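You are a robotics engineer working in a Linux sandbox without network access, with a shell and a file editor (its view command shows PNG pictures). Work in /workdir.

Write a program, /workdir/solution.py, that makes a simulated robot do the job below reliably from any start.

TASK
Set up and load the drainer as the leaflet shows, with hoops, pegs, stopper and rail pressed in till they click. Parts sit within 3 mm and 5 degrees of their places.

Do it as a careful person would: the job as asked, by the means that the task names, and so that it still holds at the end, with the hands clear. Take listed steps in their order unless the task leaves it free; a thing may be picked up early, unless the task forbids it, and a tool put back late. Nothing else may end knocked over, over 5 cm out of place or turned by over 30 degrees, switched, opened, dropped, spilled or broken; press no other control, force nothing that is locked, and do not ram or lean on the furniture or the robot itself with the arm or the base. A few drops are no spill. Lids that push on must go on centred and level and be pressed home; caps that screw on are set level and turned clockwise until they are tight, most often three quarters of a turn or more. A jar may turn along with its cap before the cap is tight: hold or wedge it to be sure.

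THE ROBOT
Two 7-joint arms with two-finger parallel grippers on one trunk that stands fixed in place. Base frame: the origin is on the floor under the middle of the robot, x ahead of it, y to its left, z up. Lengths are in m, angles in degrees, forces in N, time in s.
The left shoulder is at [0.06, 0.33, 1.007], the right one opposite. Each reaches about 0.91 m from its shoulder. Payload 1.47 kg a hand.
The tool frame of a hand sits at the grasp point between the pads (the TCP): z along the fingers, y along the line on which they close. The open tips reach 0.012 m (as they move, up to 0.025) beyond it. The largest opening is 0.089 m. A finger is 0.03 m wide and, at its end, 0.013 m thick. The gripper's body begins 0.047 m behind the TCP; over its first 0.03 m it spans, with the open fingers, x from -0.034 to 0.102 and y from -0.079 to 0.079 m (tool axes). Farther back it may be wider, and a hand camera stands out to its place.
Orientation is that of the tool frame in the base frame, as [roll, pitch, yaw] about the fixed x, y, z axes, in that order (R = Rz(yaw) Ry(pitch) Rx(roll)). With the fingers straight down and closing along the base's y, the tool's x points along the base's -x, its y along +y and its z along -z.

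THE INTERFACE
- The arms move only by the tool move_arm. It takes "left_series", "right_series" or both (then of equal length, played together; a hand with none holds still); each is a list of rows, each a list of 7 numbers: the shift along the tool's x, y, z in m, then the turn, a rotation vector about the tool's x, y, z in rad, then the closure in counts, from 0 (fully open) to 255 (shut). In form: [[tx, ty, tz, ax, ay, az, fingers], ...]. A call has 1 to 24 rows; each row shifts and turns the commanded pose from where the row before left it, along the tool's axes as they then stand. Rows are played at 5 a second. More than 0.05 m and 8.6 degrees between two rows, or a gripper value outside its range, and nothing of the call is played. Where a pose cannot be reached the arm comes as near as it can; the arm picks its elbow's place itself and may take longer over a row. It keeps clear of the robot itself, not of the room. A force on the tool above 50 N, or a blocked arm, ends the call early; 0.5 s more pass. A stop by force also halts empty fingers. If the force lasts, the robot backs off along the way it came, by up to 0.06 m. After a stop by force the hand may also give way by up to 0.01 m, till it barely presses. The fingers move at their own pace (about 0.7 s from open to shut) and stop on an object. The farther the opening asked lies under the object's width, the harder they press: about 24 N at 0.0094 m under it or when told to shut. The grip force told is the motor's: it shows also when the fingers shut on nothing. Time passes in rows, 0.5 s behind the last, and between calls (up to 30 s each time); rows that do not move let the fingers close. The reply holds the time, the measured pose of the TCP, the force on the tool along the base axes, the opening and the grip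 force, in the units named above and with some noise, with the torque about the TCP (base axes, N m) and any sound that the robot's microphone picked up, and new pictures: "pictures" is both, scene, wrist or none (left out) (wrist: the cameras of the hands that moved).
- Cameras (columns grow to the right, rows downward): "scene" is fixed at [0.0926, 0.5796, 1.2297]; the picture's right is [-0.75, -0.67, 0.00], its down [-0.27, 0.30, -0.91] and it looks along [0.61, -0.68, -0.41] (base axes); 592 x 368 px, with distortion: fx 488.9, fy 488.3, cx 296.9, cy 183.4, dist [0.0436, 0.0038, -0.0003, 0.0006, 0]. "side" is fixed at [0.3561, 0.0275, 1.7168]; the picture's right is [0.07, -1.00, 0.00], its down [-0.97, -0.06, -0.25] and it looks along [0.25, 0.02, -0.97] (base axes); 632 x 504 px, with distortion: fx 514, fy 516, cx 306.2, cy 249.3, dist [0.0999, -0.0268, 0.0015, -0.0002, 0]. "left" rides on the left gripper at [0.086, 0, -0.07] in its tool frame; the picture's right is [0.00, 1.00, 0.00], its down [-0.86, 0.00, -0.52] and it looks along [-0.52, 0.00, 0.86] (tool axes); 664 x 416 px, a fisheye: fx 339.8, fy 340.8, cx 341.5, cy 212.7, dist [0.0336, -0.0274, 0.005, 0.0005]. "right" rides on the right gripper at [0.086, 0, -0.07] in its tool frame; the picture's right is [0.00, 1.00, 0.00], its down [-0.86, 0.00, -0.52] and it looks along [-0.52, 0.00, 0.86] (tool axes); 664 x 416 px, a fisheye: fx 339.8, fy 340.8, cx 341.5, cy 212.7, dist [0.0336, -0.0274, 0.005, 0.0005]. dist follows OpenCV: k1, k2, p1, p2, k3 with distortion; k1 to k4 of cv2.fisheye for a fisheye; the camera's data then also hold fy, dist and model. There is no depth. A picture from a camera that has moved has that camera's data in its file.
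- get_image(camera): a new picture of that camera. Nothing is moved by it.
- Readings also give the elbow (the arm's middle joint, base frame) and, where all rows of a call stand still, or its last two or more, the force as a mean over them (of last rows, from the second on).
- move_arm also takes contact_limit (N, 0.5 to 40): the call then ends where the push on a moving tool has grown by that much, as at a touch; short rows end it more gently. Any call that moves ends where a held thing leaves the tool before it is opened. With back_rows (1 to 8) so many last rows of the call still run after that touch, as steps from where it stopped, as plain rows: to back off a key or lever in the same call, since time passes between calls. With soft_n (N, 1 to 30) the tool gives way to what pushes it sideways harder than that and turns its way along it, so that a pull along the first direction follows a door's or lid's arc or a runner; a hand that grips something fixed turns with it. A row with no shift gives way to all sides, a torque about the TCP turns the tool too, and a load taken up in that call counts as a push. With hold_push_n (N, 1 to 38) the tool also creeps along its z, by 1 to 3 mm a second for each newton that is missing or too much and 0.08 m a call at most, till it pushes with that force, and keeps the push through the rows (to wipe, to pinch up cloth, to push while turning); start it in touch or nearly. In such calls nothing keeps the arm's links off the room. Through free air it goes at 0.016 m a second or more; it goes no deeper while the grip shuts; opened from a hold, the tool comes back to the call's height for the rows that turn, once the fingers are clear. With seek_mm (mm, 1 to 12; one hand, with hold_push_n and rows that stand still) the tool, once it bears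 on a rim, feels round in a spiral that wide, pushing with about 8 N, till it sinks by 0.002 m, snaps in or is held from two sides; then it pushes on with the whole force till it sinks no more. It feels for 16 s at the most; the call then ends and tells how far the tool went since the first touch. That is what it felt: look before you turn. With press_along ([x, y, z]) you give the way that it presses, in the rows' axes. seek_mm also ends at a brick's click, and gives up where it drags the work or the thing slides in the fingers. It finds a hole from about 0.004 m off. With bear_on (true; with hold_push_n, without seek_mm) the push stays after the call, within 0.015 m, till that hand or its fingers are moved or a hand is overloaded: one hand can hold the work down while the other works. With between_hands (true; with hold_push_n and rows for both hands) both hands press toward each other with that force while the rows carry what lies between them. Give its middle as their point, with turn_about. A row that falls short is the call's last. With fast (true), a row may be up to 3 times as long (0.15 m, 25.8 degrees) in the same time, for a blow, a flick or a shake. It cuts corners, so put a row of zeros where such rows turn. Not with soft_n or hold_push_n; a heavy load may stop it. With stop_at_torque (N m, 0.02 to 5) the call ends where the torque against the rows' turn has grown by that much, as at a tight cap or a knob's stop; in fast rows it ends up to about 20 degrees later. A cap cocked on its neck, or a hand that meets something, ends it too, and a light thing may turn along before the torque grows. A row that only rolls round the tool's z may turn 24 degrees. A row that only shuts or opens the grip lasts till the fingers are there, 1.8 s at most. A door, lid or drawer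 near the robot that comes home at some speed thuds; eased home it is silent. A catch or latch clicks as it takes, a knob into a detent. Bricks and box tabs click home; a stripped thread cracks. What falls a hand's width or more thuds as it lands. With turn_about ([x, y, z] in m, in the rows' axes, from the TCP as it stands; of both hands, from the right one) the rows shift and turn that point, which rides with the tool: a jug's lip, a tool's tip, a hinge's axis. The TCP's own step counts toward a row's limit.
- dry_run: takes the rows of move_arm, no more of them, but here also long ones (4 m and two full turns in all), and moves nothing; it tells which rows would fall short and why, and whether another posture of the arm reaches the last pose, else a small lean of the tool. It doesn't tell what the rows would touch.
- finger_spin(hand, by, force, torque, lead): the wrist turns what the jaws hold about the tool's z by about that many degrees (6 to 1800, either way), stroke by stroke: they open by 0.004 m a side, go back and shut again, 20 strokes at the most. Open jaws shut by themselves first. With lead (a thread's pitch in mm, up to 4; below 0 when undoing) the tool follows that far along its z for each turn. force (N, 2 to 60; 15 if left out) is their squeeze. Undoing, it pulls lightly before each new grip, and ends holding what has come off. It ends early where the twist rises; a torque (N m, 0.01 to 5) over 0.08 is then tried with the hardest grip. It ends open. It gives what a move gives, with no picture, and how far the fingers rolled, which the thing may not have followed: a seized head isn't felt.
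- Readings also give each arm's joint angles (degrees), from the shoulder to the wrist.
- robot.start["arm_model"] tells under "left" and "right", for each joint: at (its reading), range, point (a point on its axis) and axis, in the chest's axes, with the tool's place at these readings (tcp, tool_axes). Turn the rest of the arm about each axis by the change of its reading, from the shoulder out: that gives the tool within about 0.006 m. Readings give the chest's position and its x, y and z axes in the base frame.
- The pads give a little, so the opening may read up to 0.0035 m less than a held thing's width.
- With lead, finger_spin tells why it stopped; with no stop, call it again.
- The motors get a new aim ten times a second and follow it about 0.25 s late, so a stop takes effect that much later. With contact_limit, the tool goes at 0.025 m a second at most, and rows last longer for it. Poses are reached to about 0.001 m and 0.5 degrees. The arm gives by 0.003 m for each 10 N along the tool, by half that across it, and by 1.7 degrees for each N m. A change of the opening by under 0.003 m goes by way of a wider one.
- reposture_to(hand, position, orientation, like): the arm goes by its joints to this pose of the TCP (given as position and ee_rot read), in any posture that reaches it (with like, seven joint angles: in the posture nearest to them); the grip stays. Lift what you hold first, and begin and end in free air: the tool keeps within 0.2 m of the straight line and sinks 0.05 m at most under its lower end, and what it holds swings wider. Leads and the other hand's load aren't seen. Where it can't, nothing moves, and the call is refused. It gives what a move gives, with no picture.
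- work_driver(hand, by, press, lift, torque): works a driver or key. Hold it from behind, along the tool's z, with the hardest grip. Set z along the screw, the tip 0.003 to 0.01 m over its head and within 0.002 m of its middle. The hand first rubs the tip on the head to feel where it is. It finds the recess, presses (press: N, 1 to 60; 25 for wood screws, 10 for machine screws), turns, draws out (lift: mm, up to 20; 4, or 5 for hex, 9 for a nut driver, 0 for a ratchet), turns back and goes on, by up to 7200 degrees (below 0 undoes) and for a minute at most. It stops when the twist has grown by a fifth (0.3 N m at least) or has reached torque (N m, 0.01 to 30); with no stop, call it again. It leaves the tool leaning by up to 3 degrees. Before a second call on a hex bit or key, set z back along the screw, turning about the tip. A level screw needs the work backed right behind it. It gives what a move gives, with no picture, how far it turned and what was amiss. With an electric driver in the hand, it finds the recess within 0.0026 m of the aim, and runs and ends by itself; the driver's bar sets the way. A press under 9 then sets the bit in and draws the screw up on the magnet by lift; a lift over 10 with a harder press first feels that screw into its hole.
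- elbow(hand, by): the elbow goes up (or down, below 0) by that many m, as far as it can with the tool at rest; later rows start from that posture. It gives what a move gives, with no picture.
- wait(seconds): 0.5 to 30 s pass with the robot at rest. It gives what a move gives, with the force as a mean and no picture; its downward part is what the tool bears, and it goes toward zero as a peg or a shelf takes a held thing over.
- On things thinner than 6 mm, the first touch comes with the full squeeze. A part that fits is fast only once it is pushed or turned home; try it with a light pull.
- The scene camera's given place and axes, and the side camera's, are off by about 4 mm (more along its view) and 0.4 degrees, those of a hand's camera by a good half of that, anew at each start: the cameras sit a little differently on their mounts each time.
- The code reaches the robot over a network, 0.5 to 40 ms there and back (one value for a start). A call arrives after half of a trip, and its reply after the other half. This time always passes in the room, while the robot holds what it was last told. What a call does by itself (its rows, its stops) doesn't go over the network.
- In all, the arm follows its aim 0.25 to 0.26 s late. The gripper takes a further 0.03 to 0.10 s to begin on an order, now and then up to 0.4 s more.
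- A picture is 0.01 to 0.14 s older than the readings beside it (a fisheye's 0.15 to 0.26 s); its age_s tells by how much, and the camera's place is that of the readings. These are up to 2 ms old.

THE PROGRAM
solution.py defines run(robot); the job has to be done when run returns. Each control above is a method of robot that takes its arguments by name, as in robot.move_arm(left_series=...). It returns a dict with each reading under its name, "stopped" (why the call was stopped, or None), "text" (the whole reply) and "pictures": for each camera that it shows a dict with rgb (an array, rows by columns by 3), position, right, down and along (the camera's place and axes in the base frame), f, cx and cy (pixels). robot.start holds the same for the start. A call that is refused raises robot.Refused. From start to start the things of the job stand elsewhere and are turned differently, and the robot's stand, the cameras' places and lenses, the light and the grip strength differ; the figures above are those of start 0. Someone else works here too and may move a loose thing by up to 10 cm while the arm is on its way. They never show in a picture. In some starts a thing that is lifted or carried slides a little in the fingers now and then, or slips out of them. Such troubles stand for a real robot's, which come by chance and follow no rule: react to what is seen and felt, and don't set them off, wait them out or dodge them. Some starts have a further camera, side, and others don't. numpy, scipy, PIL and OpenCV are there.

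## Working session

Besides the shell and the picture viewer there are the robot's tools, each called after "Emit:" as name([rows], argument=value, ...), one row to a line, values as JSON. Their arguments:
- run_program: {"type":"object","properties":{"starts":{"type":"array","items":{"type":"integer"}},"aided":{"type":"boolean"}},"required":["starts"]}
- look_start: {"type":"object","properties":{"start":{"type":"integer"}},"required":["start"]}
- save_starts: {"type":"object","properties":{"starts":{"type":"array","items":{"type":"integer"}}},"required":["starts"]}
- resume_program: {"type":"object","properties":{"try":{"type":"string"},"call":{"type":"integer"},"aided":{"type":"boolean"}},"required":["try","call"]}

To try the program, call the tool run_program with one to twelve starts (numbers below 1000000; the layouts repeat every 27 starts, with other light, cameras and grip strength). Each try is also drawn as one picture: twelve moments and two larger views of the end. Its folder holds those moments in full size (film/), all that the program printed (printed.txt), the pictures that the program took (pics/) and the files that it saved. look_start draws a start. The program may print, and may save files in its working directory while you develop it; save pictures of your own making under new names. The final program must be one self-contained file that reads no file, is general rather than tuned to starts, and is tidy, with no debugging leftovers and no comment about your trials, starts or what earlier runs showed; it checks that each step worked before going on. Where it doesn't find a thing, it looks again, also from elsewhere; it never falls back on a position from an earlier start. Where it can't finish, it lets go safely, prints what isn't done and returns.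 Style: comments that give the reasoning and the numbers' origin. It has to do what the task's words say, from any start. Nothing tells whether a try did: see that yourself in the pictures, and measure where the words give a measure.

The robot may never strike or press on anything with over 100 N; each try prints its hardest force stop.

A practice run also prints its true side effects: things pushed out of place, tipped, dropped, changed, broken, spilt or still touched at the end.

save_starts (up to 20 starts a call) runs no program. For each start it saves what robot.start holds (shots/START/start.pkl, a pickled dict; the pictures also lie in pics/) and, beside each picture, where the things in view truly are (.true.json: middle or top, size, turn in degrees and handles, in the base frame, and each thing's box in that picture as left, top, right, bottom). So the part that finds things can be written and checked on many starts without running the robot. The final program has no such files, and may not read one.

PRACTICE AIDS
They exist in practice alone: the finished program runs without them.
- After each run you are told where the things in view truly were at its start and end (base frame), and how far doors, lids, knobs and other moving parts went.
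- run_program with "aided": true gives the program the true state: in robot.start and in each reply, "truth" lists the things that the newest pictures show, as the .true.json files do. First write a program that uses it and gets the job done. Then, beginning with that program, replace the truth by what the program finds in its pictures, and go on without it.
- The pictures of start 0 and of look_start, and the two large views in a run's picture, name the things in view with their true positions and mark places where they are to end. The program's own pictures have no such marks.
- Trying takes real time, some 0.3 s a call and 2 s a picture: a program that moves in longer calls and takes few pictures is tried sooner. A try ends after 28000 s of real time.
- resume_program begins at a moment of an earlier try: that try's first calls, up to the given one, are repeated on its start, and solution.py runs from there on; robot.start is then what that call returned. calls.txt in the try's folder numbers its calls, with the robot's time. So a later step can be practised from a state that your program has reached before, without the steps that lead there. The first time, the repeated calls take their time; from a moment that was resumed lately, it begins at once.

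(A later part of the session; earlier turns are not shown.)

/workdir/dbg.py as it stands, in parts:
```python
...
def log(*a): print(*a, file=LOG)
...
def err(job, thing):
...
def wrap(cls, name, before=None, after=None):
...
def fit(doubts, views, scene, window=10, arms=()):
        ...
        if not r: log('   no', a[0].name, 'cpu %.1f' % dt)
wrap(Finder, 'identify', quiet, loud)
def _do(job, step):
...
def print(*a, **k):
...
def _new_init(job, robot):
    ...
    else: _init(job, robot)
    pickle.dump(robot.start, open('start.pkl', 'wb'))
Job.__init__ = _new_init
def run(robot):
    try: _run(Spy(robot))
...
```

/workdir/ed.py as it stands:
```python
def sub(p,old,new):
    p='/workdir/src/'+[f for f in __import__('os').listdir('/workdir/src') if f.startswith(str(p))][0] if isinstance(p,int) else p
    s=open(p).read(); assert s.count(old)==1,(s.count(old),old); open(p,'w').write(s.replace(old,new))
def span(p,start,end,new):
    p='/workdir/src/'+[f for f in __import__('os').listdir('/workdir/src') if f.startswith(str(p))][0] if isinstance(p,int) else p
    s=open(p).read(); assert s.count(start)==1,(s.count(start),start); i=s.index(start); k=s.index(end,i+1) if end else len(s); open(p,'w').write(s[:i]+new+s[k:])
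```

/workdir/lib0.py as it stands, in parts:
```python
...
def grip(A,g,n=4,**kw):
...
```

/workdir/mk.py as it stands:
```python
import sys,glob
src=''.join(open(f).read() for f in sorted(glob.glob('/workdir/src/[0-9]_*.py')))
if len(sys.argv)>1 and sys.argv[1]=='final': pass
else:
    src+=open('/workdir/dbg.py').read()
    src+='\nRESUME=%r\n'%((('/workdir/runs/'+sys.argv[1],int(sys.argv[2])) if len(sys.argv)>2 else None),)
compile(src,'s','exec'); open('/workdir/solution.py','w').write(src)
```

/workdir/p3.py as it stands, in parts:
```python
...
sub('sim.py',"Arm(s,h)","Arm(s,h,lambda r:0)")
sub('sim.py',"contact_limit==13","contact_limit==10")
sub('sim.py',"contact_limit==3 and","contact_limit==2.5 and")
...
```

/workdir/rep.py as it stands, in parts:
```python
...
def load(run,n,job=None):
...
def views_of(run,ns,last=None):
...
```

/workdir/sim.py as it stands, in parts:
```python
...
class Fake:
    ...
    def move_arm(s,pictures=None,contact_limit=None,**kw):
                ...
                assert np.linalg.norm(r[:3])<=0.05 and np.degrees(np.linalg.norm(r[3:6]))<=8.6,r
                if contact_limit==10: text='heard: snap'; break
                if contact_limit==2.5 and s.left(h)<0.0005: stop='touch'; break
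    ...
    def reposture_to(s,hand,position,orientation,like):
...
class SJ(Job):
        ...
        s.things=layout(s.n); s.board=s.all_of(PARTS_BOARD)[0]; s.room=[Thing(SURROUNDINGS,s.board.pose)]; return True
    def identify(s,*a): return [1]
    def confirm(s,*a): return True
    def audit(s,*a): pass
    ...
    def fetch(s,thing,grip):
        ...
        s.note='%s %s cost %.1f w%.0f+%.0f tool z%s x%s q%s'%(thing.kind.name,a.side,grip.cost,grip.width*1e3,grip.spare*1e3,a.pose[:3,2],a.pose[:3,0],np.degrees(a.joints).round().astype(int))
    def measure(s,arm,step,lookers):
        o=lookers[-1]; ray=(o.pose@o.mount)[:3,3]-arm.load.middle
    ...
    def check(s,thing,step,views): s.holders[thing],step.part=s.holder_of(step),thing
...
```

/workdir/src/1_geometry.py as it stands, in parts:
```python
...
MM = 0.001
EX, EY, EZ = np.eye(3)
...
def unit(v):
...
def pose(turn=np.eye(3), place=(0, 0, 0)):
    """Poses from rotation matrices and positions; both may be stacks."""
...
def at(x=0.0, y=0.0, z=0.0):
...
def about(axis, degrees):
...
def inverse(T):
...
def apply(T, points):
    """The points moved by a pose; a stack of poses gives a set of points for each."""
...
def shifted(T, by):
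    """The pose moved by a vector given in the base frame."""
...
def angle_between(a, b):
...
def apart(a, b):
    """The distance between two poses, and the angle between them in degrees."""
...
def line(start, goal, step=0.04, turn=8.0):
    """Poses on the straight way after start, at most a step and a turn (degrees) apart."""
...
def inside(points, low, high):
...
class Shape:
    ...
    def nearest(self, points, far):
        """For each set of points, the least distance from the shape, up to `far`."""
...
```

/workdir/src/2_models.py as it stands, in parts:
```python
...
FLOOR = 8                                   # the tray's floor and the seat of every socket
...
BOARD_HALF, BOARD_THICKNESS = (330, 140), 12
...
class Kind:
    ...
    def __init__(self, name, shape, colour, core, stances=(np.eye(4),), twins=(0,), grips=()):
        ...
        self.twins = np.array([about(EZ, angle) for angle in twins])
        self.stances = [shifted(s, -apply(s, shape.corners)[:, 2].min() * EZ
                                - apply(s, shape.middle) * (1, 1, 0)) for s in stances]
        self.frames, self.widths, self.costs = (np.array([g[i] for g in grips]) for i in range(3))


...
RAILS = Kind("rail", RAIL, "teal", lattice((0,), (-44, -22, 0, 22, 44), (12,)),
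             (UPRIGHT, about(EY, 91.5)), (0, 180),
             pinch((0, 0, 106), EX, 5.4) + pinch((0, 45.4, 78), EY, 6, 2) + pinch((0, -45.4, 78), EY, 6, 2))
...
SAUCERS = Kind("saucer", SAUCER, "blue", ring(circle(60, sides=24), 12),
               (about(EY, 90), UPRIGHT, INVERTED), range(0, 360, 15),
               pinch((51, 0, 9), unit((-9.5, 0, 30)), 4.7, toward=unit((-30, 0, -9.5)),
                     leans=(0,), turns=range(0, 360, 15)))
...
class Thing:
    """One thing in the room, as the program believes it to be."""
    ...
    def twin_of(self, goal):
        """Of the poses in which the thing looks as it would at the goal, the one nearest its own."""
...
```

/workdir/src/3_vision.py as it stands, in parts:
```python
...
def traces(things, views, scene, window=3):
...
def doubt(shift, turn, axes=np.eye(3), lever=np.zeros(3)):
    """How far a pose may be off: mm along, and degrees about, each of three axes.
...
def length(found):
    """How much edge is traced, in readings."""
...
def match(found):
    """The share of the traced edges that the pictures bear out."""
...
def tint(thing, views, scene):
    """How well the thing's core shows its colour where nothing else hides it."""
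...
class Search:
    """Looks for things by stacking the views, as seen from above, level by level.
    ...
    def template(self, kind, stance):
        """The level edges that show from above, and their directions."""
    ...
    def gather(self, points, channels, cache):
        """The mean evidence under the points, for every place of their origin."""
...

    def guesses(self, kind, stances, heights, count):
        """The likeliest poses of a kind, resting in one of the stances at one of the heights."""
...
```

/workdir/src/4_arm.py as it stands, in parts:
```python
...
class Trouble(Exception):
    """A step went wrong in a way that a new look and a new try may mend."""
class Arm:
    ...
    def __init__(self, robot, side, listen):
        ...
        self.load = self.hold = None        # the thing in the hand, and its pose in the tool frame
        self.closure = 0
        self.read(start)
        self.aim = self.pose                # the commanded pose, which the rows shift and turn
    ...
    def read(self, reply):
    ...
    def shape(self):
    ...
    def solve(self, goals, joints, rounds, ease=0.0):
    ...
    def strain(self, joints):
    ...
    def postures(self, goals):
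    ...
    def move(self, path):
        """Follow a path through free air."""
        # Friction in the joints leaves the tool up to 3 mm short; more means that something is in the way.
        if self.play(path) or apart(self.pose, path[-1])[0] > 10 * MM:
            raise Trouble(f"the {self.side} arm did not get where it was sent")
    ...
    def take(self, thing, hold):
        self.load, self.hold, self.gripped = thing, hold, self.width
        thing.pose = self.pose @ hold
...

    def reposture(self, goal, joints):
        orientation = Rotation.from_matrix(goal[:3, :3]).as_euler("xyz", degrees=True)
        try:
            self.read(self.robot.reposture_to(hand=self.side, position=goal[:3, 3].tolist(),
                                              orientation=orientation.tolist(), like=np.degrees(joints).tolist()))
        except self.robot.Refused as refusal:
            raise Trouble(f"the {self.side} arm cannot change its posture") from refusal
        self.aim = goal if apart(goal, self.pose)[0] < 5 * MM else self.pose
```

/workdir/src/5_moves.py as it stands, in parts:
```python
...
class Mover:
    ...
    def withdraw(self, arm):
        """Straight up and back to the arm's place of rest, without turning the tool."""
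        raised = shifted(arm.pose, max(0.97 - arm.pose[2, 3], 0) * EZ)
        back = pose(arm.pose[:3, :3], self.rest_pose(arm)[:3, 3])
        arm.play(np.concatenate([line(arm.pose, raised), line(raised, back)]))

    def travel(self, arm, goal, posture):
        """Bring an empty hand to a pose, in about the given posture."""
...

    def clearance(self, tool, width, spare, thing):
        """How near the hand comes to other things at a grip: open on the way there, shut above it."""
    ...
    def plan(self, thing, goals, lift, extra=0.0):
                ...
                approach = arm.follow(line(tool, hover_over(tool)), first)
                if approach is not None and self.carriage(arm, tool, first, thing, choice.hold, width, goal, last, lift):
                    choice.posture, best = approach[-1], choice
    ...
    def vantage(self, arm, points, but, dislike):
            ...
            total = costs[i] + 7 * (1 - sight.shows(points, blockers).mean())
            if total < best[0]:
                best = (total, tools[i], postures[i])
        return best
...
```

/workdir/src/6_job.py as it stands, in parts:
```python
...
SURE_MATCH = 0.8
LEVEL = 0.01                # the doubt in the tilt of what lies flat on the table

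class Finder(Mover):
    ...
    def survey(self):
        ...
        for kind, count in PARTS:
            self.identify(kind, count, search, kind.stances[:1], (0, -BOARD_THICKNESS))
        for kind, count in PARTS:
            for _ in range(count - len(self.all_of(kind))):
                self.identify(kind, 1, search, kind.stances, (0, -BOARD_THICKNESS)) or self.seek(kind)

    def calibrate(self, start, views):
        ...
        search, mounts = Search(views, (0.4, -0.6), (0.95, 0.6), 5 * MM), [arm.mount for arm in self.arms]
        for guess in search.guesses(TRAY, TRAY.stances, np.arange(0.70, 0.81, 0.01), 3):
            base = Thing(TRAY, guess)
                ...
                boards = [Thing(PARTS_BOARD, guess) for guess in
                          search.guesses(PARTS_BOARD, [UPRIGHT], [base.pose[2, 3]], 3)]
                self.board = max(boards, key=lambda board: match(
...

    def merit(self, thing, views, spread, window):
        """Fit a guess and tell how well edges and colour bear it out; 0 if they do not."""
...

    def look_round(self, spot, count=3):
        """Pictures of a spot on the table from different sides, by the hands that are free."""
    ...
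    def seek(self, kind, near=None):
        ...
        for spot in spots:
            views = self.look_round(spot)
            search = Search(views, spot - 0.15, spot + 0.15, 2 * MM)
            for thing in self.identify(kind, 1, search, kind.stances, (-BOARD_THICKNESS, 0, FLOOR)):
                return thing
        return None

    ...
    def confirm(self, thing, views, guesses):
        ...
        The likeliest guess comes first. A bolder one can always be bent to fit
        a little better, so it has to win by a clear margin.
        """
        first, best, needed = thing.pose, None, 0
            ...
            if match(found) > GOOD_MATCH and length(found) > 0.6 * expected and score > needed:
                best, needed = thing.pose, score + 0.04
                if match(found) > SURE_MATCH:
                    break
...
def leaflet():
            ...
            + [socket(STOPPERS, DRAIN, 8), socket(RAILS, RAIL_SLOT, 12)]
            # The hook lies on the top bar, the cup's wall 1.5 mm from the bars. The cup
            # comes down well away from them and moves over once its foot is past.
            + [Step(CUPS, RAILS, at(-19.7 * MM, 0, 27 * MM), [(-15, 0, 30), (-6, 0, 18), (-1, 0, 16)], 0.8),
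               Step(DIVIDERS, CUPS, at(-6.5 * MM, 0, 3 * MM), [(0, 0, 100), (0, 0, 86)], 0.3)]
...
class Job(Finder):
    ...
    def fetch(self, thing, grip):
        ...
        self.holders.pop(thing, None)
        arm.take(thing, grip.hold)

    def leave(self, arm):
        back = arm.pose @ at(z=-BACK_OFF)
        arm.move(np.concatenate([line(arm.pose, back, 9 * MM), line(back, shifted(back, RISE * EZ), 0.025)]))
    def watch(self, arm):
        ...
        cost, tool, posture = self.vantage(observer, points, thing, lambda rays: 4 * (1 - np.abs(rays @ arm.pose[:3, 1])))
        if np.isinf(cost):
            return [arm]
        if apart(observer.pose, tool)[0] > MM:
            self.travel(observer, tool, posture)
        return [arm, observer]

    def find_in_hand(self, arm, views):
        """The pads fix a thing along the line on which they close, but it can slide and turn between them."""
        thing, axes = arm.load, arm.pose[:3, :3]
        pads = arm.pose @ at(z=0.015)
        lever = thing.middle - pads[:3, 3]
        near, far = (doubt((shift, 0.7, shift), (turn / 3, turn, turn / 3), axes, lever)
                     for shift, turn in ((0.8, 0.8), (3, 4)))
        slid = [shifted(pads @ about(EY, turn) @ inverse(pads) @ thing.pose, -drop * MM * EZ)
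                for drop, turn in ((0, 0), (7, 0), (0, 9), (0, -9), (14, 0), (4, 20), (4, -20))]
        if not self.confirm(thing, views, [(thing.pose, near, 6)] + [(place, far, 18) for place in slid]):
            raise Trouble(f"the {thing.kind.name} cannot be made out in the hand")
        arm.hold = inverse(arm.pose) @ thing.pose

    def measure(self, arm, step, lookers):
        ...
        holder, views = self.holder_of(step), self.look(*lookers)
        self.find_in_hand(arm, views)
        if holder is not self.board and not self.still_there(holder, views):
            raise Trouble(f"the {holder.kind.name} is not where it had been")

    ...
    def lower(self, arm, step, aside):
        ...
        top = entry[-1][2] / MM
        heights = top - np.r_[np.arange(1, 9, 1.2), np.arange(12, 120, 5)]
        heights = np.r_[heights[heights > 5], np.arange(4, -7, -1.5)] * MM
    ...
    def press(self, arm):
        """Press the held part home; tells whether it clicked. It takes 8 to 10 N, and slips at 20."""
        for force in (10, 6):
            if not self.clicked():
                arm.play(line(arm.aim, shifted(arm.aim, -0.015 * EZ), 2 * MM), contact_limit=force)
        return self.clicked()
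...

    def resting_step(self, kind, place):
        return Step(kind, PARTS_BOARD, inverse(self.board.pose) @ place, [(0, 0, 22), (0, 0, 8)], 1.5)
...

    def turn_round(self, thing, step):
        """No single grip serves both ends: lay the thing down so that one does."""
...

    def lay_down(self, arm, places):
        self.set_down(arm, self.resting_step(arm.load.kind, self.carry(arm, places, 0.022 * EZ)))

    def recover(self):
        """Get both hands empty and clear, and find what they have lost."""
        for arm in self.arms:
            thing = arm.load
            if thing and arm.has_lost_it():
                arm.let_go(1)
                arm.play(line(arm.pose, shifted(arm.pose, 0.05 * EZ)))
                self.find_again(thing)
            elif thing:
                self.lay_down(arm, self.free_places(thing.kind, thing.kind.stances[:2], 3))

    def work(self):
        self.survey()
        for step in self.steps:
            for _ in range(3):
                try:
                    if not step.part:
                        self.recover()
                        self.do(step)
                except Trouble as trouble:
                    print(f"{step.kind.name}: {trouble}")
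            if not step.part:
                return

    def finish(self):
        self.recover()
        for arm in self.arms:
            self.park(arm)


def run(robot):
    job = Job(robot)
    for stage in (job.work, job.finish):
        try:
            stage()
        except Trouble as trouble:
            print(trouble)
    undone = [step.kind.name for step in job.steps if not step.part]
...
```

```bash
cd /workdir; export OMP_NUM_THREADS=1 OPENBLAS_NUM_THREADS=1; cat > p7.py <<'E'
from ed import *
# --- arm
span(4,"    def reposture(self",None,'''    def reposture(self, goal, joints):
        """Go to a pose by the joints; tells whether the robot found a way."""
        orientation = Rotation.from_matrix(goal[:3, :3]).as_euler("xyz", degrees=True)
        try:
            self.read(self.robot.reposture_to(hand=self.side, position=goal[:3, 3].tolist(),
                                              orientation=orientation.tolist(), like=np.degrees(joints).tolist()))
        except self.robot.Refused:
            return False
        self.aim = goal if apart(goal, self.pose)[0] < 5 * MM else self.pose
        return True
''')
sub(4,'''        # Friction in the joints leaves the tool up to 3 mm short; more means that something is in the way.
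        if self.play(path) or apart(self.pose, path[-1])[0] > 10 * MM:''','''        # Half a degree of error at the start of a long way puts its end 5 mm off; much more is a hindrance.
        if self.play(path) or apart(self.pose, path[-1])[0] > 15 * MM:''')
# --- moves
span(5,"    def travel(self","    def clearance(self",'''    def gates(self, arm, goal, posture):
        """Where an empty hand can set out from to reach a pose in about the given posture: (pose, joints).

        Rows cannot set the elbow. If it is wrong where the arm stands, the arm
        must first move by its joints, which it may do only well above the table.
        """
        way = self.route(arm, arm.pose, arm.joints, goal, posture, arm.shape)
        if way and np.degrees(np.abs(way[1][-1] - posture)).max() < 25:
            yield arm.pose, arm.joints
        shoulder, partner = arm.pivots[0], self.other(arm)
        outward = shoulder + 0.48 * unit((goal[:3, 3] - shoulder) * (1, 1, 0))
        for x, y, _ in (outward, self.rest_pose(arm)[:3, 3], goal[:3, 3]):
            gate, joints = pose(goal[:3, :3], (x, y, max(goal[2, 3], 1.05))), posture
            for station in line(goal, gate):
                joints = arm.solve(station, joints, 4)[0]
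            if (np.isfinite(arm.strain(joints)) and not (partner.load and arm.distance_to(partner, joints) < 0.06)
                    and self.route(arm, gate, joints, goal, posture, arm.shape)):
                yield gate, joints

    def travel(self, arm, goal, posture):
        """Bring an empty hand to a pose, in about the given posture."""
        for gate, joints in self.gates(arm, goal, posture):
            if gate is not arm.pose:
                self.withdraw(arm)
                self.make_way(arm, np.linspace(arm.joints, joints, 20))
                if not arm.reposture(gate, joints):
                    continue
            way = self.route(arm, arm.pose, arm.joints, goal, posture, arm.shape)
            if way:
                return self.follow_route(arm, *way)
        raise Trouble(f"the {arm.side} arm finds no way")

''')
sub(5,'''            if total < best[0]:
                best = (total, tools[i], postures[i])''','''            if total < best[0] and (i == 0 or any(self.gates(arm, tools[i], postures[i]))):
                best = (total, tools[i], postures[i])''')
sub(5,'''                if approach is not None and self.carriage(''','''                if approach is not None and self.carriage(''')
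sub(5,'''        raised = shifted(arm.pose, max(0.97 - arm.pose[2, 3], 0) * EZ)
        back = pose(arm.pose[:3, :3], self.rest_pose(arm)[:3, 3])
        arm.play(np.concatenate([line(arm.pose, raised), line(raised, back)]))
''','''        raised = shifted(arm.aim, max(1.0 - arm.aim[2, 3], 0) * EZ)
        back = pose(arm.aim[:3, :3], self.rest_pose(arm)[:3, 3])
        if apart(arm.aim, back)[0] > 0.02:
            arm.play(np.concatenate([line(arm.aim, raised), line(raised, back)]))
''')
# --- vision
span(3,"    def guesses(self",None,'''    def guesses(self, kind, stances, heights):
        """Poses of a kind, resting in one of the stances at one of the heights; the likeliest first."""
        found = []
        for stance in stances:
            points, along = self.template(kind, stance)
            core, cache, plumb = apply(stance, kind.core), {}, abs(stance[2, 2]) > 0.99
            span = 360 / len(kind.twins) if plumb else 360
            turns = int(np.radians(span) * np.hypot(*points.T[:2]).max() / (2.5 * self.cell)) + 1
            turns = 1 if kind.round and plumb else turns
            for z in heights:
                options = [at(z=z) @ about(EZ, yaw) for yaw in np.arange(turns) * span / turns]
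                scores = np.array([self.score(kind, option, points, along, core, cache) for option in options])
                best, which = scores.max(0), scores.argmax(0)
                peaks = np.argwhere(best == cv2.dilate(best, np.ones((9, 9))))
                for cell in sorted(map(tuple, peaks), key=lambda cell: -best[cell])[:10]:
                    found.append((best[cell], at(*self.low + self.cell * np.array(cell)) @ options[which[cell]] @ stance))
        return [place for _, place in sorted(found, key=lambda entry: -entry[0])]
''')
sub(3,'''    def guesses(self''','''    def score(self, kind, option, points, along, core, cache):
        """Edges times colour. A little of each is granted, so that neither rules a place out alone."""
        dx, dy, _ = (along @ option[:3, :3].T).T
        bins = np.round(-np.arctan2(dy, dx) / np.pi * self.BINS).astype(int) % self.BINS
        return ((self.gather(apply(option, points), bins, cache) + 0.05)
                * (self.gather(apply(option, core), [self.BINS + kind.colour] * len(core), cache) + 0.1))

    def guesses(self''')
# --- models
sub(2,'''        self.stances = [shifted(s, -apply(s, shape.corners)[:, 2].min() * EZ
                                - apply(s, shape.middle) * (1, 1, 0)) for s in stances]
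        self.frames, self.widths, self.costs = (np.array([g[i] for g in grips]) for i in range(3))
''','''        self.stances = [self.resting(turn) for turn in stances]
        self.frames, self.widths, self.costs = (np.array([g[i] for g in grips]) for i in range(3))

    def resting(self, turn):
        """The pose with that turn in which its middle is over the origin and its lowest corner at z = 0."""
        return shifted(turn, -apply(turn, self.shape.corners)[:, 2].min() * EZ
                       - apply(turn, self.shape.middle) * (1, 1, 0))

    def askew(self):
        """All the ways in which it may lean on other things, about 22 degrees apart."""
        span = 360 / len(self.twins)
        return [self.resting(about(EY, tilt) @ about(EZ, roll))
                for tilt in np.linspace(0, 180, 9)
                for roll in np.linspace(0, span, int(span * np.sin(np.radians(tilt)) / 25) + 1, endpoint=False)]
''')
# --- finder
sub(6,"np.arange(0.70, 0.81, 0.01), 3):","np.arange(0.70, 0.81, 0.01))[:5]:")
sub(6,"[base.pose[2, 3]], 3)]","[base.pose[2, 3]])[:3]]")
span(6,"    def merit(self","    def look_round",'''    def is_free(self, thing):
        """Whether a pose is possible: not inside the board, nor in or on the very spot of a known thing."""
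        core, slab = apply(thing.pose, thing.kind.core), np.array([*BOARD_HALF, 100]) * MM
        corners = apply(inverse(self.board.pose) @ thing.pose, thing.shape.corners)
        return not (inside(corners, 5 * MM - slab, slab * (1, 1, 0) - 5 * MM).any()
                    or any(t.shape.nearest(apply(inverse(t.pose), core), MM) < -2 * MM
                           or t.kind is thing.kind and np.linalg.norm(t.middle - thing.middle) < 10 * MM
                           for t in self.things))

    def merit(self, thing, views, *stages):
        """Fit a guess, in stages of (doubt, window); tells how well edges and colour bear it out, or 0."""
        for spread, window in stages:
            edges = match(fit({thing: spread}, views, self.things, window))
        colour = tint(thing, views, self.things)
        # A saucer's only colour is a thin blue rim.
        pale = colour < (0.12 if thing.kind is SAUCERS else 0.24)
        return 0 if pale or edges < GOOD_MATCH or not self.is_free(thing) else edges * np.sqrt(colour)

    def candidates(self, kind, search, stances, heights, count, *stages):
        """The likeliest things of a kind in a search, fitted: (merit, thing). Heights are mm above the board."""
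        guesses = search.guesses(kind, stances, self.board.pose[2, 3] + np.array(heights) * MM)
        things = itertools.islice(filter(self.is_free, (Thing(kind, guess) for guess in guesses)), count)
        return [(self.merit(thing, search.views, *stages), thing) for thing in things]

    def admit(self, candidates, views, count):
        """Add up to count of the candidates to what is known, the best first; gives them."""
        added = []
        for merit, thing in sorted(candidates, key=lambda candidate: -candidate[0]):
            if merit and len(added) < count and self.merit(thing, views, (doubt(0.7, 0.7), 4)):
                added.append(thing)
                self.things.append(thing)
        return added

    def identify(self, kind, views, spot):
        """Look for a thing in the views of a spot, however it may lie or lean; gives it, or None."""
        fine, coarse = (Search(views, spot - 0.15, spot + 0.15, cell) for cell in (2 * MM, 4 * MM))
        found = self.candidates(kind, fine, kind.stances, (-BOARD_THICKNESS, 0, FLOOR), 8, RESTING, (doubt(2, 3), 6))
        if max((merit for merit, _ in found), default=0) < 0.62:
            found += self.candidates(kind, coarse, kind.askew(), (-10, 2, 14, 30), 30, (doubt(6, 8), 18), (doubt(2, 3), 8))
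        return (self.admit(found, views, 1) or [None])[0]

''')
sub(6,'''            self.identify(kind, count, search, kind.stances[:1], (0, -BOARD_THICKNESS))
        for kind, count in PARTS:
            for _ in range(count - len(self.all_of(kind))):
                self.identify(kind, 1, search, kind.stances, (0, -BOARD_THICKNESS)) or self.seek(kind)
''','''            self.admit(self.candidates(kind, search, kind.stances[:1], (0, -BOARD_THICKNESS), count + 6, RESTING),
                       views, count)
        for kind, count in PARTS:
            for _ in range(count - len(self.all_of(kind))):
                # Not as it is usually laid out: have a closer look where its colour and edges are likeliest.
                guesses = search.guesses(kind, kind.stances, self.board.pose[2:3, 3])
                likeliest = next(filter(self.is_free, (Thing(kind, guess) for guess in guesses)), self.board)
                self.seek(kind, likeliest.middle)
''')
sub(6,'''LEVEL = 0.01 ''','''RESTING = doubt((3, 3, 1), (1, 1, 3)), 8    # how far off a guess is for a thing that stands square
LEVEL = 0.01 ''')
sub(6,'''            views = self.look_round(spot)
            search = Search(views, spot - 0.15, spot + 0.15, 2 * MM)
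            for thing in self.identify(kind, 1, search, kind.stances, (-BOARD_THICKNESS, 0, FLOOR)):
                return thing
''','''            thing = self.identify(kind, self.look_round(spot), spot)
            if thing:
                return thing
''')
sub(6,'''        a little better, so it has to win by a clear margin.
''','''        a little better, so it has to win by a clear margin: two readings at least.
''')
sub(6,"score + 0.04\n","score + max(0.04, 2 / length(found))\n")
# --- job
sub(6,'''            # The hook lies on the top bar, the cup's wall 1.5 mm from the bars. The cup
            # comes down well away from them and moves over once its foot is past.
''','''            # The hook lies on the top bar, the cup's wall 1.5 mm from the bars. The cup comes down
            # well away from them, and moves over while the finger on its hook is still above the bar.
''')
sub(6,"[(-15, 0, 30), (-6, 0, 18), (-1, 0, 16)]","[(-12, 0, 36), (-1, 0, 30)]")
sub(6,"np.r_[np.arange(1, 9, 1.2), np.arange(12, 120, 5)]","np.r_[np.arange(1, 9, 1.2), np.arange(11, 120, 3.5)]")
sub(6,'''        for force in (10, 6):
            if not self.clicked():
                arm.play(line(arm.aim, shifted(arm.aim, -0.015 * EZ), 2 * MM), contact_limit=force)''','''        for force in (13, 18):
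            if not self.clicked():
                arm.play(line(arm.aim, shifted(arm.aim, -0.028 * EZ), 2.5 * MM), contact_limit=force)''')
sub(6,'''        arm.take(thing, grip.hold)
''','''        arm.take(thing, grip.hold)
        # Holders are up to 8 mm deep and fit closely, so the thing is eased out.
        arm.move(line(arm.aim, shifted(arm.aim, 12 * MM * EZ), 4.1 * MM))
''')
sub(6,'''        if np.isinf(cost):
            return [arm]
        if apart(observer.pose, tool)[0] > MM:
            self.travel(observer, tool, posture)
        return [arm, observer]
''','''        if np.isfinite(cost) and apart(observer.pose, tool)[0] > MM:
            self.travel(observer, tool, posture)
        return [arm, observer]
''')
sub(6,'''        """The pads fix a thing along the line on which they close, but it can slide and turn between them."""
''','''        """Find out how the held thing sits; tells whether it could be made out.

        The pads fix it along the line on which they close, but it can slide and turn between them.
        """
''')
sub(6,'''(turn / 3, turn, turn / 3), axes, lever)
                     for shift, turn in ((0.8, 0.8), (3, 4)))''','''(turn / 2, turn, turn / 2), axes, lever)
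                     for shift, turn in ((0.8, 1.0), (3, 4)))''')
sub(6,'''        if not self.confirm(thing, views, [(thing.pose, near, 6)] + [(place, far, 18) for place in slid]):
            raise Trouble(f"the {thing.kind.name} cannot be made out in the hand")
        arm.hold = inverse(arm.pose) @ thing.pose
''','''        seen = self.confirm(thing, views, [(thing.pose, near, 8)] + [(place, far, 18) for place in slid])
        arm.hold = inverse(arm.pose) @ thing.pose
        return seen
''')
sub(6,'''        self.find_in_hand(arm, views)
        if holder is not self.board and not self.still_there(holder, views):
''','''        if not self.find_in_hand(arm, views):
            raise Trouble(f"the {step.kind.name} cannot be made out in the hand")
        if not self.still_there(holder, views):
            self.find_again(holder)
''')
span(6,"    def resting_step","    def turn_round",'''    def pick_up(self, step):
        """Take the part for a step in a grip that will do for its place; gives the arm, if it holds it."""
        goal, entry = self.goal_of(step)
        loose = [t for t in self.all_of(step.kind) if t not in self.holders] or [self.seek(step.kind)]
        if not loose[0]:
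            raise Trouble(f"no {step.kind.name} is to be seen")
        plans = {thing: self.plan(thing, goal @ step.kind.twins, entry[0]) for thing in loose}
        plans = {thing: grip for thing, grip in plans.items() if grip}
        if not plans:
            return self.turn_round(loose[0], step)
        thing = min(plans, key=lambda t: plans[t].cost)
        self.fetch(thing, plans[thing])
        return plans[thing].arm

    def do(self, step):
        """One try at a step."""
        arm = next((arm for arm in self.arms if arm.load), None) or self.pick_up(step)
        if not arm:
            return
        thing, (goal, entry) = arm.load, self.goal_of(step)
        self.carry(arm, goal @ step.kind.twins, entry[0])
        lookers = self.set_down(arm, step)
        if step.clicks and not self.clicked():
            raise Trouble(f"the {thing.kind.name} has come unclicked")
        self.check(thing, step, self.look(*lookers))

''')
span(6,"    def lay_down(self","def run(robot)",'''    def lay_down(self, arm, places):
        """Put the held thing on the board, in the easiest of the places."""
        place = self.carry(arm, places, 0.025 * EZ)
        self.find_in_hand(arm, self.look(*self.watch(arm)))
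        final = arm.load.twin_of(place) @ inverse(arm.hold)
        arm.feel(shifted(final, 0.015 * EZ)) or arm.feel(shifted(final, -0.01 * EZ))
        arm.let_go(arm.width + SPARE_TO_LEAVE)
        self.leave(arm)

    def recover(self, patience):
        """Find what a hand has lost, and lay down what it has held through more troubles than patience."""
        for arm in self.arms:
            thing = arm.load
            if thing and arm.has_lost_it():
                arm.let_go(arm.width)
                arm.play(line(arm.aim, shifted(arm.aim, 0.05 * EZ)))
                self.find_again(thing)
            elif thing and arm.troubles > patience:
                self.lay_down(arm, self.free_places(thing.kind, thing.kind.stances[:2], 3))

    def work(self):
        self.survey()
        for step in self.steps:
            for _ in range(5):
                try:
                    if not step.part:
                        self.recover(1)
                        self.do(step)
                except Trouble as trouble:
                    print(f"{step.kind.name}: {trouble}")
                    for arm in self.arms:
                        arm.troubles += 1
            if not step.part:
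                return

    def finish(self):
        self.recover(-1)
        for arm in self.arms:
            self.park(arm)


''')
sub(4,"self.closure = 0\n","self.closure = self.troubles = 0     # troubles: how often a step has failed with this load\n")
sub(4,"self.load, self.hold, self.gripped = thing, hold, self.width","self.load, self.hold, self.gripped, self.troubles = thing, hold, self.width, 0")
sub('dbg.py',"wrap(Finder, 'identify', quiet, loud)","""def _admit(job, r, dt, cands, views, count):
    log('   admit', cands[0][1].kind.name if cands else '', np.sort([m for m, t in cands])[::-1][:5], *['%s %s' % ((t.middle * 1e3).round(1), err(job, t)) for t in r])
wrap(Finder, 'admit', after=_admit)""")
sub('dbg.py',"    pickle.dump(robot.start, open(","    if ONLY: job.steps[:] = [job.steps[i] for i in ONLY]\n    pickle.dump(robot.start, open(")
sub('mk.py',"    src+='\\nRESUME","    src+='\\nONLY=[%s]'%__import__('os').environ.get('ONLY','')\n    src+='\\nRESUME")
sub('sim.py',"    def identify(s,*a): return [1]\n","    def candidates(s,*a): return []\n")
sub('sim.py',"contact_limit==10","contact_limit==13")
sub('sim.py',"    def measure(s,","    def find_in_hand(s,*a): pass\n    def measure(s,")
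E
python3 p7.py; cat > t21.py <<'E'
from rep import *
j,V=views_of('018_start3',[193,195,197]); print([t.kind.name for t in j.things])
t0=time.time(); spot=np.array([0.714,-0.079,0.85]); t=j.identify(RAILS,V,spot); print(time.time()-t0)
F=traces([t],V,j.things); print(t.middle,angle_between(t.pose[:3,2],EZ),match(F),tint(t,V,j.things))
E
timeout 300 python3 t21.py
```

```text
['base', 'board', 'saucer', 'saucer', 'glass', 'glass', 'hoop', 'hoop', 'hoop', 'cup', 'peg', 'peg', 'divider', 'stopper']
39.740898847579956
[ 0.71 -0.12  0.81] 20.704184842247056 0.7592237125980249 0.6962091503267974
```

```bash
cd /workdir; ONLY=6,7,8,11,12 python3 mk.py
```

```text
(no output)
```

Emit:
run_program(starts=[0,1,3,5], aided=true)

```text
start 0: the program ran to its end; ended at 1180 s after 212 calls; force stops 0; side effects: none; picture: runs/019_start0/film.png
truly, at the start (base frame, m): drainer base middle [0.701, -0.005, 0.767], turned -90.0 degrees; hooked cutlery cup middle [0.711, -0.283, 0.796], turned 17.0 degrees; cup divider middle [0.593, -0.141, 0.756], turned 25.0 degrees; saucer middle [0.716, 0.191, 0.813], turned -90.0 degrees; saucer middle [0.716, 0.256, 0.813], turned -90.0 degrees; amber tea glass middle [0.571, 0.185, 0.788], turned -90.0 degrees; amber tea glass middle [0.571, 0.275, 0.788], turned -90.0 degrees; saucer hoop middle [0.561, 0.105, 0.791], turned -90.0 degrees; saucer hoop middle [0.561, 0.06, 0.791], turned -90.0 degrees; saucer hoop middle [0.561, 0.015, 0.791], turned -90.0 degrees; orange peg middle [0.561, -0.035, 0.781], turned -90.0 degrees; orange peg middle [0.561, -0.08, 0.781], turned -90.0 degrees; black drain stopper middle [0.607, -0.322, 0.764], turned 60.0 degrees; steel rail middle [0.711, -0.19, 0.812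], turned -90.0 degrees
truly, at the end (base frame, m): drainer base middle [0.701, -0.005, 0.767], turned -90.0 degrees; hooked cutlery cup middle [0.715, -0.092, 0.829], turned -90.0 degrees; cup divider middle [0.593, -0.141, 0.756], turned 25.0 degrees; saucer middle [0.716, 0.191, 0.813], turned -90.0 degrees; saucer middle [0.716, 0.256, 0.813], turned -90.0 degrees; amber tea glass middle [0.571, 0.185, 0.788], turned -90.0 degrees; amber tea glass middle [0.571, 0.275, 0.788], turned -90.0 degrees; saucer hoop middle [0.561, 0.105, 0.791], turned -90.0 degrees; saucer hoop middle [0.561, 0.06, 0.791], turned -90.0 degrees; saucer hoop middle [0.561, 0.015, 0.791], turned -90.0 degrees; orange peg middle [0.561, -0.035, 0.781], turned -90.0 degrees; orange peg middle [0.561, -0.08, 0.781], turned -90.0 degrees; black drain stopper middle [0.607, -0.322, 0.764], turned 60.0 degrees; steel rail middle [0.716, -0.115, 0.821], turned -90.0 degrees; red checked tea towel middle [0.69, 0.488, 0.759]; yellow dish cloth middle [0.746, -0.464, 0.762]
rail: in place, 0.6 mm and 0.5 degrees off
cup: the cup is 114.3 mm and 117 degrees off its place
cup: the cup was not where it had been
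cup: no cup is to be seen
cup: no grip on the cup is within reach
cup: no grip on the cup is within reach
Not done: cup, divider, glass, glass

start 1: the program ran to its end; ended at 244 s after 77 calls; force stops 0; side effects: none; picture: runs/019_start1/film.png
truly, at the start (base frame, m): drainer base middle [0.701, -0.105, 0.767], turned -90.0 degrees; hooked cutlery cup middle [0.745, -0.389, 0.796], turned 143.0 degrees; cup divider middle [0.566, -0.303, 0.756], turned 86.0 degrees; saucer middle [0.716, 0.091, 0.813], turned -90.0 degrees; saucer middle [0.716, 0.156, 0.813], turned -90.0 degrees; amber tea glass middle [0.571, 0.085, 0.788], turned -90.0 degrees; amber tea glass middle [0.571, 0.175, 0.788], turned -90.0 degrees; saucer hoop middle [0.561, 0.005, 0.791], turned -90.0 degrees; saucer hoop middle [0.561, -0.04, 0.791], turned -90.0 degrees; saucer hoop middle [0.561, -0.085, 0.791], turned -90.0 degrees; orange peg middle [0.561, -0.135, 0.781], turned -90.0 degrees; orange peg middle [0.561, -0.18, 0.781], turned -90.0 degrees; black drain stopper middle [0.615, -0.371, 0.764], turned 114.0 degrees; steel rail middle [0.711, -0.29, 0.812], turned -90.0 degrees; brown parts board middle [0.656, -0.105, 0.778], turned -90.0 degrees
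truly, at the end (base frame, m): drainer base middle [0.701, -0.105, 0.767], turned -90.0 degrees; hooked cutlery cup middle [0.715, -0.193, 0.829], turned -90.0 degrees; cup divider middle [0.566, -0.303, 0.756], turned 86.0 degrees; saucer middle [0.716, 0.091, 0.813], turned -90.0 degrees; saucer middle [0.716, 0.156, 0.813], turned -90.0 degrees; amber tea glass middle [0.571, 0.085, 0.788], turned -90.0 degrees; amber tea glass middle [0.571, 0.175, 0.788], turned -90.0 degrees; saucer hoop middle [0.561, 0.005, 0.791], turned -90.0 degrees; saucer hoop middle [0.561, -0.04, 0.791], turned -90.0 degrees; saucer hoop middle [0.561, -0.085, 0.791], turned -90.0 degrees; orange peg middle [0.561, -0.135, 0.781], turned -90.0 degrees; orange peg middle [0.561, -0.18, 0.781], turned -90.0 degrees; black drain stopper middle [0.615, -0.371, 0.764], turned 114.0 degrees; steel rail middle [0.716, -0.215, 0.821], turned -90.0 degrees; red checked tea towel middle [0.69, 0.388, 0.759]
rail: in place, 1.4 mm and 0.3 degrees off
cup: the cup is 134.6 mm and 119 degrees off its place
cup: no grip on the cup is within reach
cup: no grip on the cup is within reach
cup: no grip on the cup is within reach
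cup: no grip on the cup is within reach
Not done: cup, divider, glass, glass

start 3: the program ran to its end; ended at 431 s after 152 calls; force stops 0; side effects: none; picture: runs/019_start3/film.png
truly, at the start (base frame, m): drainer base middle [0.701, 0.045, 0.767], turned -90.0 degrees; hooked cutlery cup middle [0.75, -0.234, 0.796], turned 151.0 degrees; cup divider middle [0.646, -0.191, 0.756], turned 21.0 degrees; saucer middle [0.716, 0.241, 0.813], turned -90.0 degrees; saucer middle [0.716, 0.306, 0.813], turned -90.0 degrees; amber tea glass middle [0.571, 0.235, 0.788], turned -90.0 degrees; amber tea glass middle [0.571, 0.325, 0.788], turned -90.0 degrees; saucer hoop middle [0.561, 0.155, 0.791], turned -90.0 degrees; saucer hoop middle [0.561, 0.11, 0.791], turned -90.0 degrees; saucer hoop middle [0.561, 0.065, 0.791], turned -90.0 degrees; orange peg middle [0.561, 0.015, 0.781], turned -90.0 degrees; orange peg middle [0.561, -0.03, 0.781], turned -90.0 degrees; black drain stopper middle [0.604, -0.193, 0.764], turned 18.0 degrees; steel rail middle [0.711, -0.14, 0.812], turned -90.0 degrees; brown parts board middle [0.656, 0.045, 0.778], turned -90.0 degrees
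truly, at the end (base frame, m): drainer base middle [0.701, 0.045, 0.767], turned -90.0 degrees; hooked cutlery cup middle [0.579, -0.095, 0.796], turned -120.0 degrees; cup divider middle [0.646, -0.191, 0.756], turned 21.0 degrees; saucer middle [0.716, 0.241, 0.813], turned -90.0 degrees; saucer middle [0.716, 0.306, 0.813], turned -90.0 degrees; amber tea glass middle [0.571, 0.235, 0.788], turned -90.0 degrees; amber tea glass middle [0.571, 0.325, 0.788], turned -90.0 degrees; saucer hoop middle [0.561, 0.155, 0.791], turned -90.0 degrees; saucer hoop middle [0.561, 0.11, 0.791], turned -90.0 degrees; saucer hoop middle [0.561, 0.065, 0.791], turned -90.0 degrees; orange peg middle [0.561, 0.015, 0.781], turned -90.0 degrees; orange peg middle [0.561, -0.03, 0.781], turned -90.0 degrees; black drain stopper middle [0.604, -0.193, 0.764], turned 18.0 degrees; steel rail middle [0.716, -0.017, 0.776], turned 90.0 degrees; red checked tea towel middle [0.69, 0.538, 0.759]; yellow dish cloth middle [0.746, -0.414, 0.762]
rail: in place, 0.4 mm and 0.4 degrees off
cup: the cup is 10.5 mm and 5 degrees off its place
cup: the cup is 8.6 mm and 10 degrees off its place
cup: the rail is not where it had been
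cup: there is no way to carry the cup
Not done: cup, divider, glass, glass

start 5: the program ran to its end; ended at 568 s after 142 calls; force stops 0; side effects: none; picture: runs/019_start5/film.png
truly, at the start (base frame, m): drainer base middle [0.701, -0.055, 0.767], turned -90.0 degrees; hooked cutlery cup middle [0.623, -0.302, 0.796], turned -175.0 degrees; cup divider middle [0.544, -0.328, 0.756], turned 55.0 degrees; saucer middle [0.716, 0.141, 0.813], turned -90.0 degrees; saucer middle [0.716, 0.206, 0.813], turned -90.0 degrees; amber tea glass middle [0.571, 0.135, 0.788], turned -90.0 degrees; amber tea glass middle [0.571, 0.225, 0.788], turned -90.0 degrees; saucer hoop middle [0.561, 0.055, 0.791], turned -90.0 degrees; saucer hoop middle [0.561, 0.01, 0.791], turned -90.0 degrees; saucer hoop middle [0.561, -0.035, 0.791], turned -90.0 degrees; orange peg middle [0.561, -0.085, 0.781], turned -90.0 degrees; orange peg middle [0.561, -0.13, 0.781], turned -90.0 degrees; black drain stopper middle [0.773, -0.294, 0.764], turned -155.0 degrees; steel rail middle [0.711, -0.24, 0.812], turned -90.0 degrees; brown parts board middle [0.656, -0.055, 0.778], turned -90.0 degrees; yellow dish cloth middle [0.746, -0.514, 0.762]
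truly, at the end (base frame, m): drainer base middle [0.701, -0.055, 0.767], turned -90.0 degrees; hooked cutlery cup middle [0.715, -0.142, 0.829], turned -90.0 degrees; cup divider middle [0.714, -0.134, 0.838], turned 90.0 degrees; saucer middle [0.716, 0.141, 0.813], turned -90.0 degrees; saucer middle [0.716, 0.206, 0.813], turned -90.0 degrees; amber tea glass middle [0.571, 0.135, 0.788], turned -90.0 degrees; amber tea glass middle [0.571, 0.225, 0.788], turned -90.0 degrees; saucer hoop middle [0.561, 0.055, 0.791], turned -90.0 degrees; saucer hoop middle [0.561, 0.01, 0.791], turned -90.0 degrees; saucer hoop middle [0.561, -0.035, 0.791], turned -90.0 degrees; orange peg middle [0.561, -0.085, 0.781], turned -90.0 degrees; orange peg middle [0.561, -0.13, 0.781], turned -90.0 degrees; black drain stopper middle [0.773, -0.294, 0.764], turned -155.0 degrees; steel rail middle [0.716, -0.165, 0.821], turned -90.0 degrees; red checked tea towel middle [0.69, 0.438, 0.759]; yellow dish cloth middle [0.746, -0.514, 0.762]
rail: in place, 1.3 mm and 0.2 degrees off
cup: in place, 1.4 mm and 0.9 degrees off
divider: there is no way to carry the divider
divider: the divider is 63.9 mm and 89 degrees off its place
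divider: the divider was not where it had been
divider: no grip on the divider is within reach
divider: no grip on the divider is within reach
Not done: divider, glass, glass
```

```bash
cd /workdir; for s in 0 1 3; do echo; awk '/== step 1 cup/,/cpu 999/' runs/019_start$s/log.txt | cut -c1-150 | awk '/watch/{f=1} f{print; if(/NOFIT cup|>>/) exit}'; done
```

```text
   watch 2 [-0.05  0.28  0.11] cpu 1.0
  #61 t156 l n1  p[666.7  80.3 972.6] e[ 1.5  1.1 -0.7] F[0 0 0] w88.8  
      fit cup match 0.56 tint 0.39 n[129, 42] moved [ 0.9 -1.   0. ] 1.0deg err[ 1.3 -0.9 -0.2] tilt 1.0/1 cpu 2.7
      fit rail match 0.68 tint 0.63 n[29, 26] moved [ 0.3 -0.2 -0.1] 1.0deg err[ 0.2 -0.5 -0.3] tilt 0.6/0 cpu 0.4
  #62 t160 r n3 c3.0 p[ 714.  -101.2  905.6] e[-0.3 -0.8  0.2] F[ 0 -1  0] w56.7  
  #63 t161 r n1 c3.0 p[ 714.9 -100.6  904. ] e[ 0.6 -0.2  0.6] F[0 0 0] w56.7  
  #64 t165 r n19 c2.5 p[ 714.2 -100.1  875.2]  F[0 1 0] w56.7 TOUCH16 heard: pop
   lower True left 1.8
  #65 t166 r n2  p[ 713.3 -100.8  875.3] e[-0.9 -0.7  0.1] F[0 0 0] w64.5  
  #66 t168 r n5  p[ 708.9 -101.5  944.6] e[ 0.1 -0.8 -0.3] F[ 0  0 -1] w64.5  
  #67 t169 l n1  p[666.7  80.3 972.6] e[ 1.5  1.1 -0.7] F[0 0 0] w88.8  
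      fit rail match 0.53 tint 0.01 n[15, 18] moved [ 5.2 -3.6 -0.3] 6.8deg err[  5.4 -11.1  -1.6] tilt 6.7/8 cpu 0.8
      NOFIT cup match 0.28 tint 0.59 n[81, 51] moved [-5.6  4.1  4.4] 6.8deg err[ 2.  -9.1  2.7] tilt 0.6/10 cpu 1.0

   watch 2 [-0.27  0.1   0.11] cpu 1.5
  #61 t164 l n1  p[ 559.2 -102.9  969.5] e[-0.6  1.5  0.9] F[0 0 0] w89.1  
      fit cup match 0.54 tint 0.36 n[110, 39] moved [-0.5 -0.8 -1.2] 1.5deg err[-0.6 -1.3  0.1] tilt 1.7/1 cpu 2.9
      fit rail match 0.68 tint 0.00 n[27] moved [ 0.   0.5 -0.1] 0.2deg err[-0.2 -0.  -0.2] tilt 0.1/0 cpu 0.4
  #62 t168 r n2 c3.0 p[ 716.  -194.4  897.6] e[-0.2 -0.3  0.7] F[ 0  0 -1] w73.9  
  #63 t169 r n1 c3.0 p[ 715.8 -194.4  894.5] e[-0.4 -0.3 -0.4] F[ 0  0 -1] w73.9  
  #64 t173 r n20 c2.5 p[ 715.5 -193.4  865.6]  F[0 0 0] w73.9 TOUCH17 heard: pop
   lower True left 0.7
  #65 t174 r n2  p[ 715.4 -193.3  865.6] e[-0.1  0.1  0. ] F[1 0 1] w81.3  
  #66 t175 r n5  p[ 716.4 -197.1  935.1] e[ 1.1 -0.1 -0.2] F[ 0  1 -1] w81.3  
  #67 t176 l n1  p[ 559.3 -103.1  969.5] e[-0.5  1.3  0.9] F[ 0 -1  0] w89.1  
      NOFIT rail match 0.29 tint 0.00 n[16, 22] moved [0. 0. 0.] 0.0deg err[-0.2 -7.  -1.2] tilt 0.1/8 cpu 0.4
      NOFIT cup match 0.24 tint 0.51 n[82, 48] moved [-0.7  1.7  0.7] 0.2deg err[ 0.2 -7.6  1.9] tilt 0.2/10 cpu 1.2

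   watch 2 [0.18 0.15 0.09] cpu 2.1
  #58 t182 l n1  p[648.3  10.2 888.6] e[ 2.6  2.5 -2.4] F[ 0  0 -1] w89.1  
      NOFIT cup match 0.36 tint 0.58 n[117, 58] moved [0. 0. 0.] 0.0deg err[-1.   0.2 -1.3] tilt 0.2/2 cpu 2.6
```

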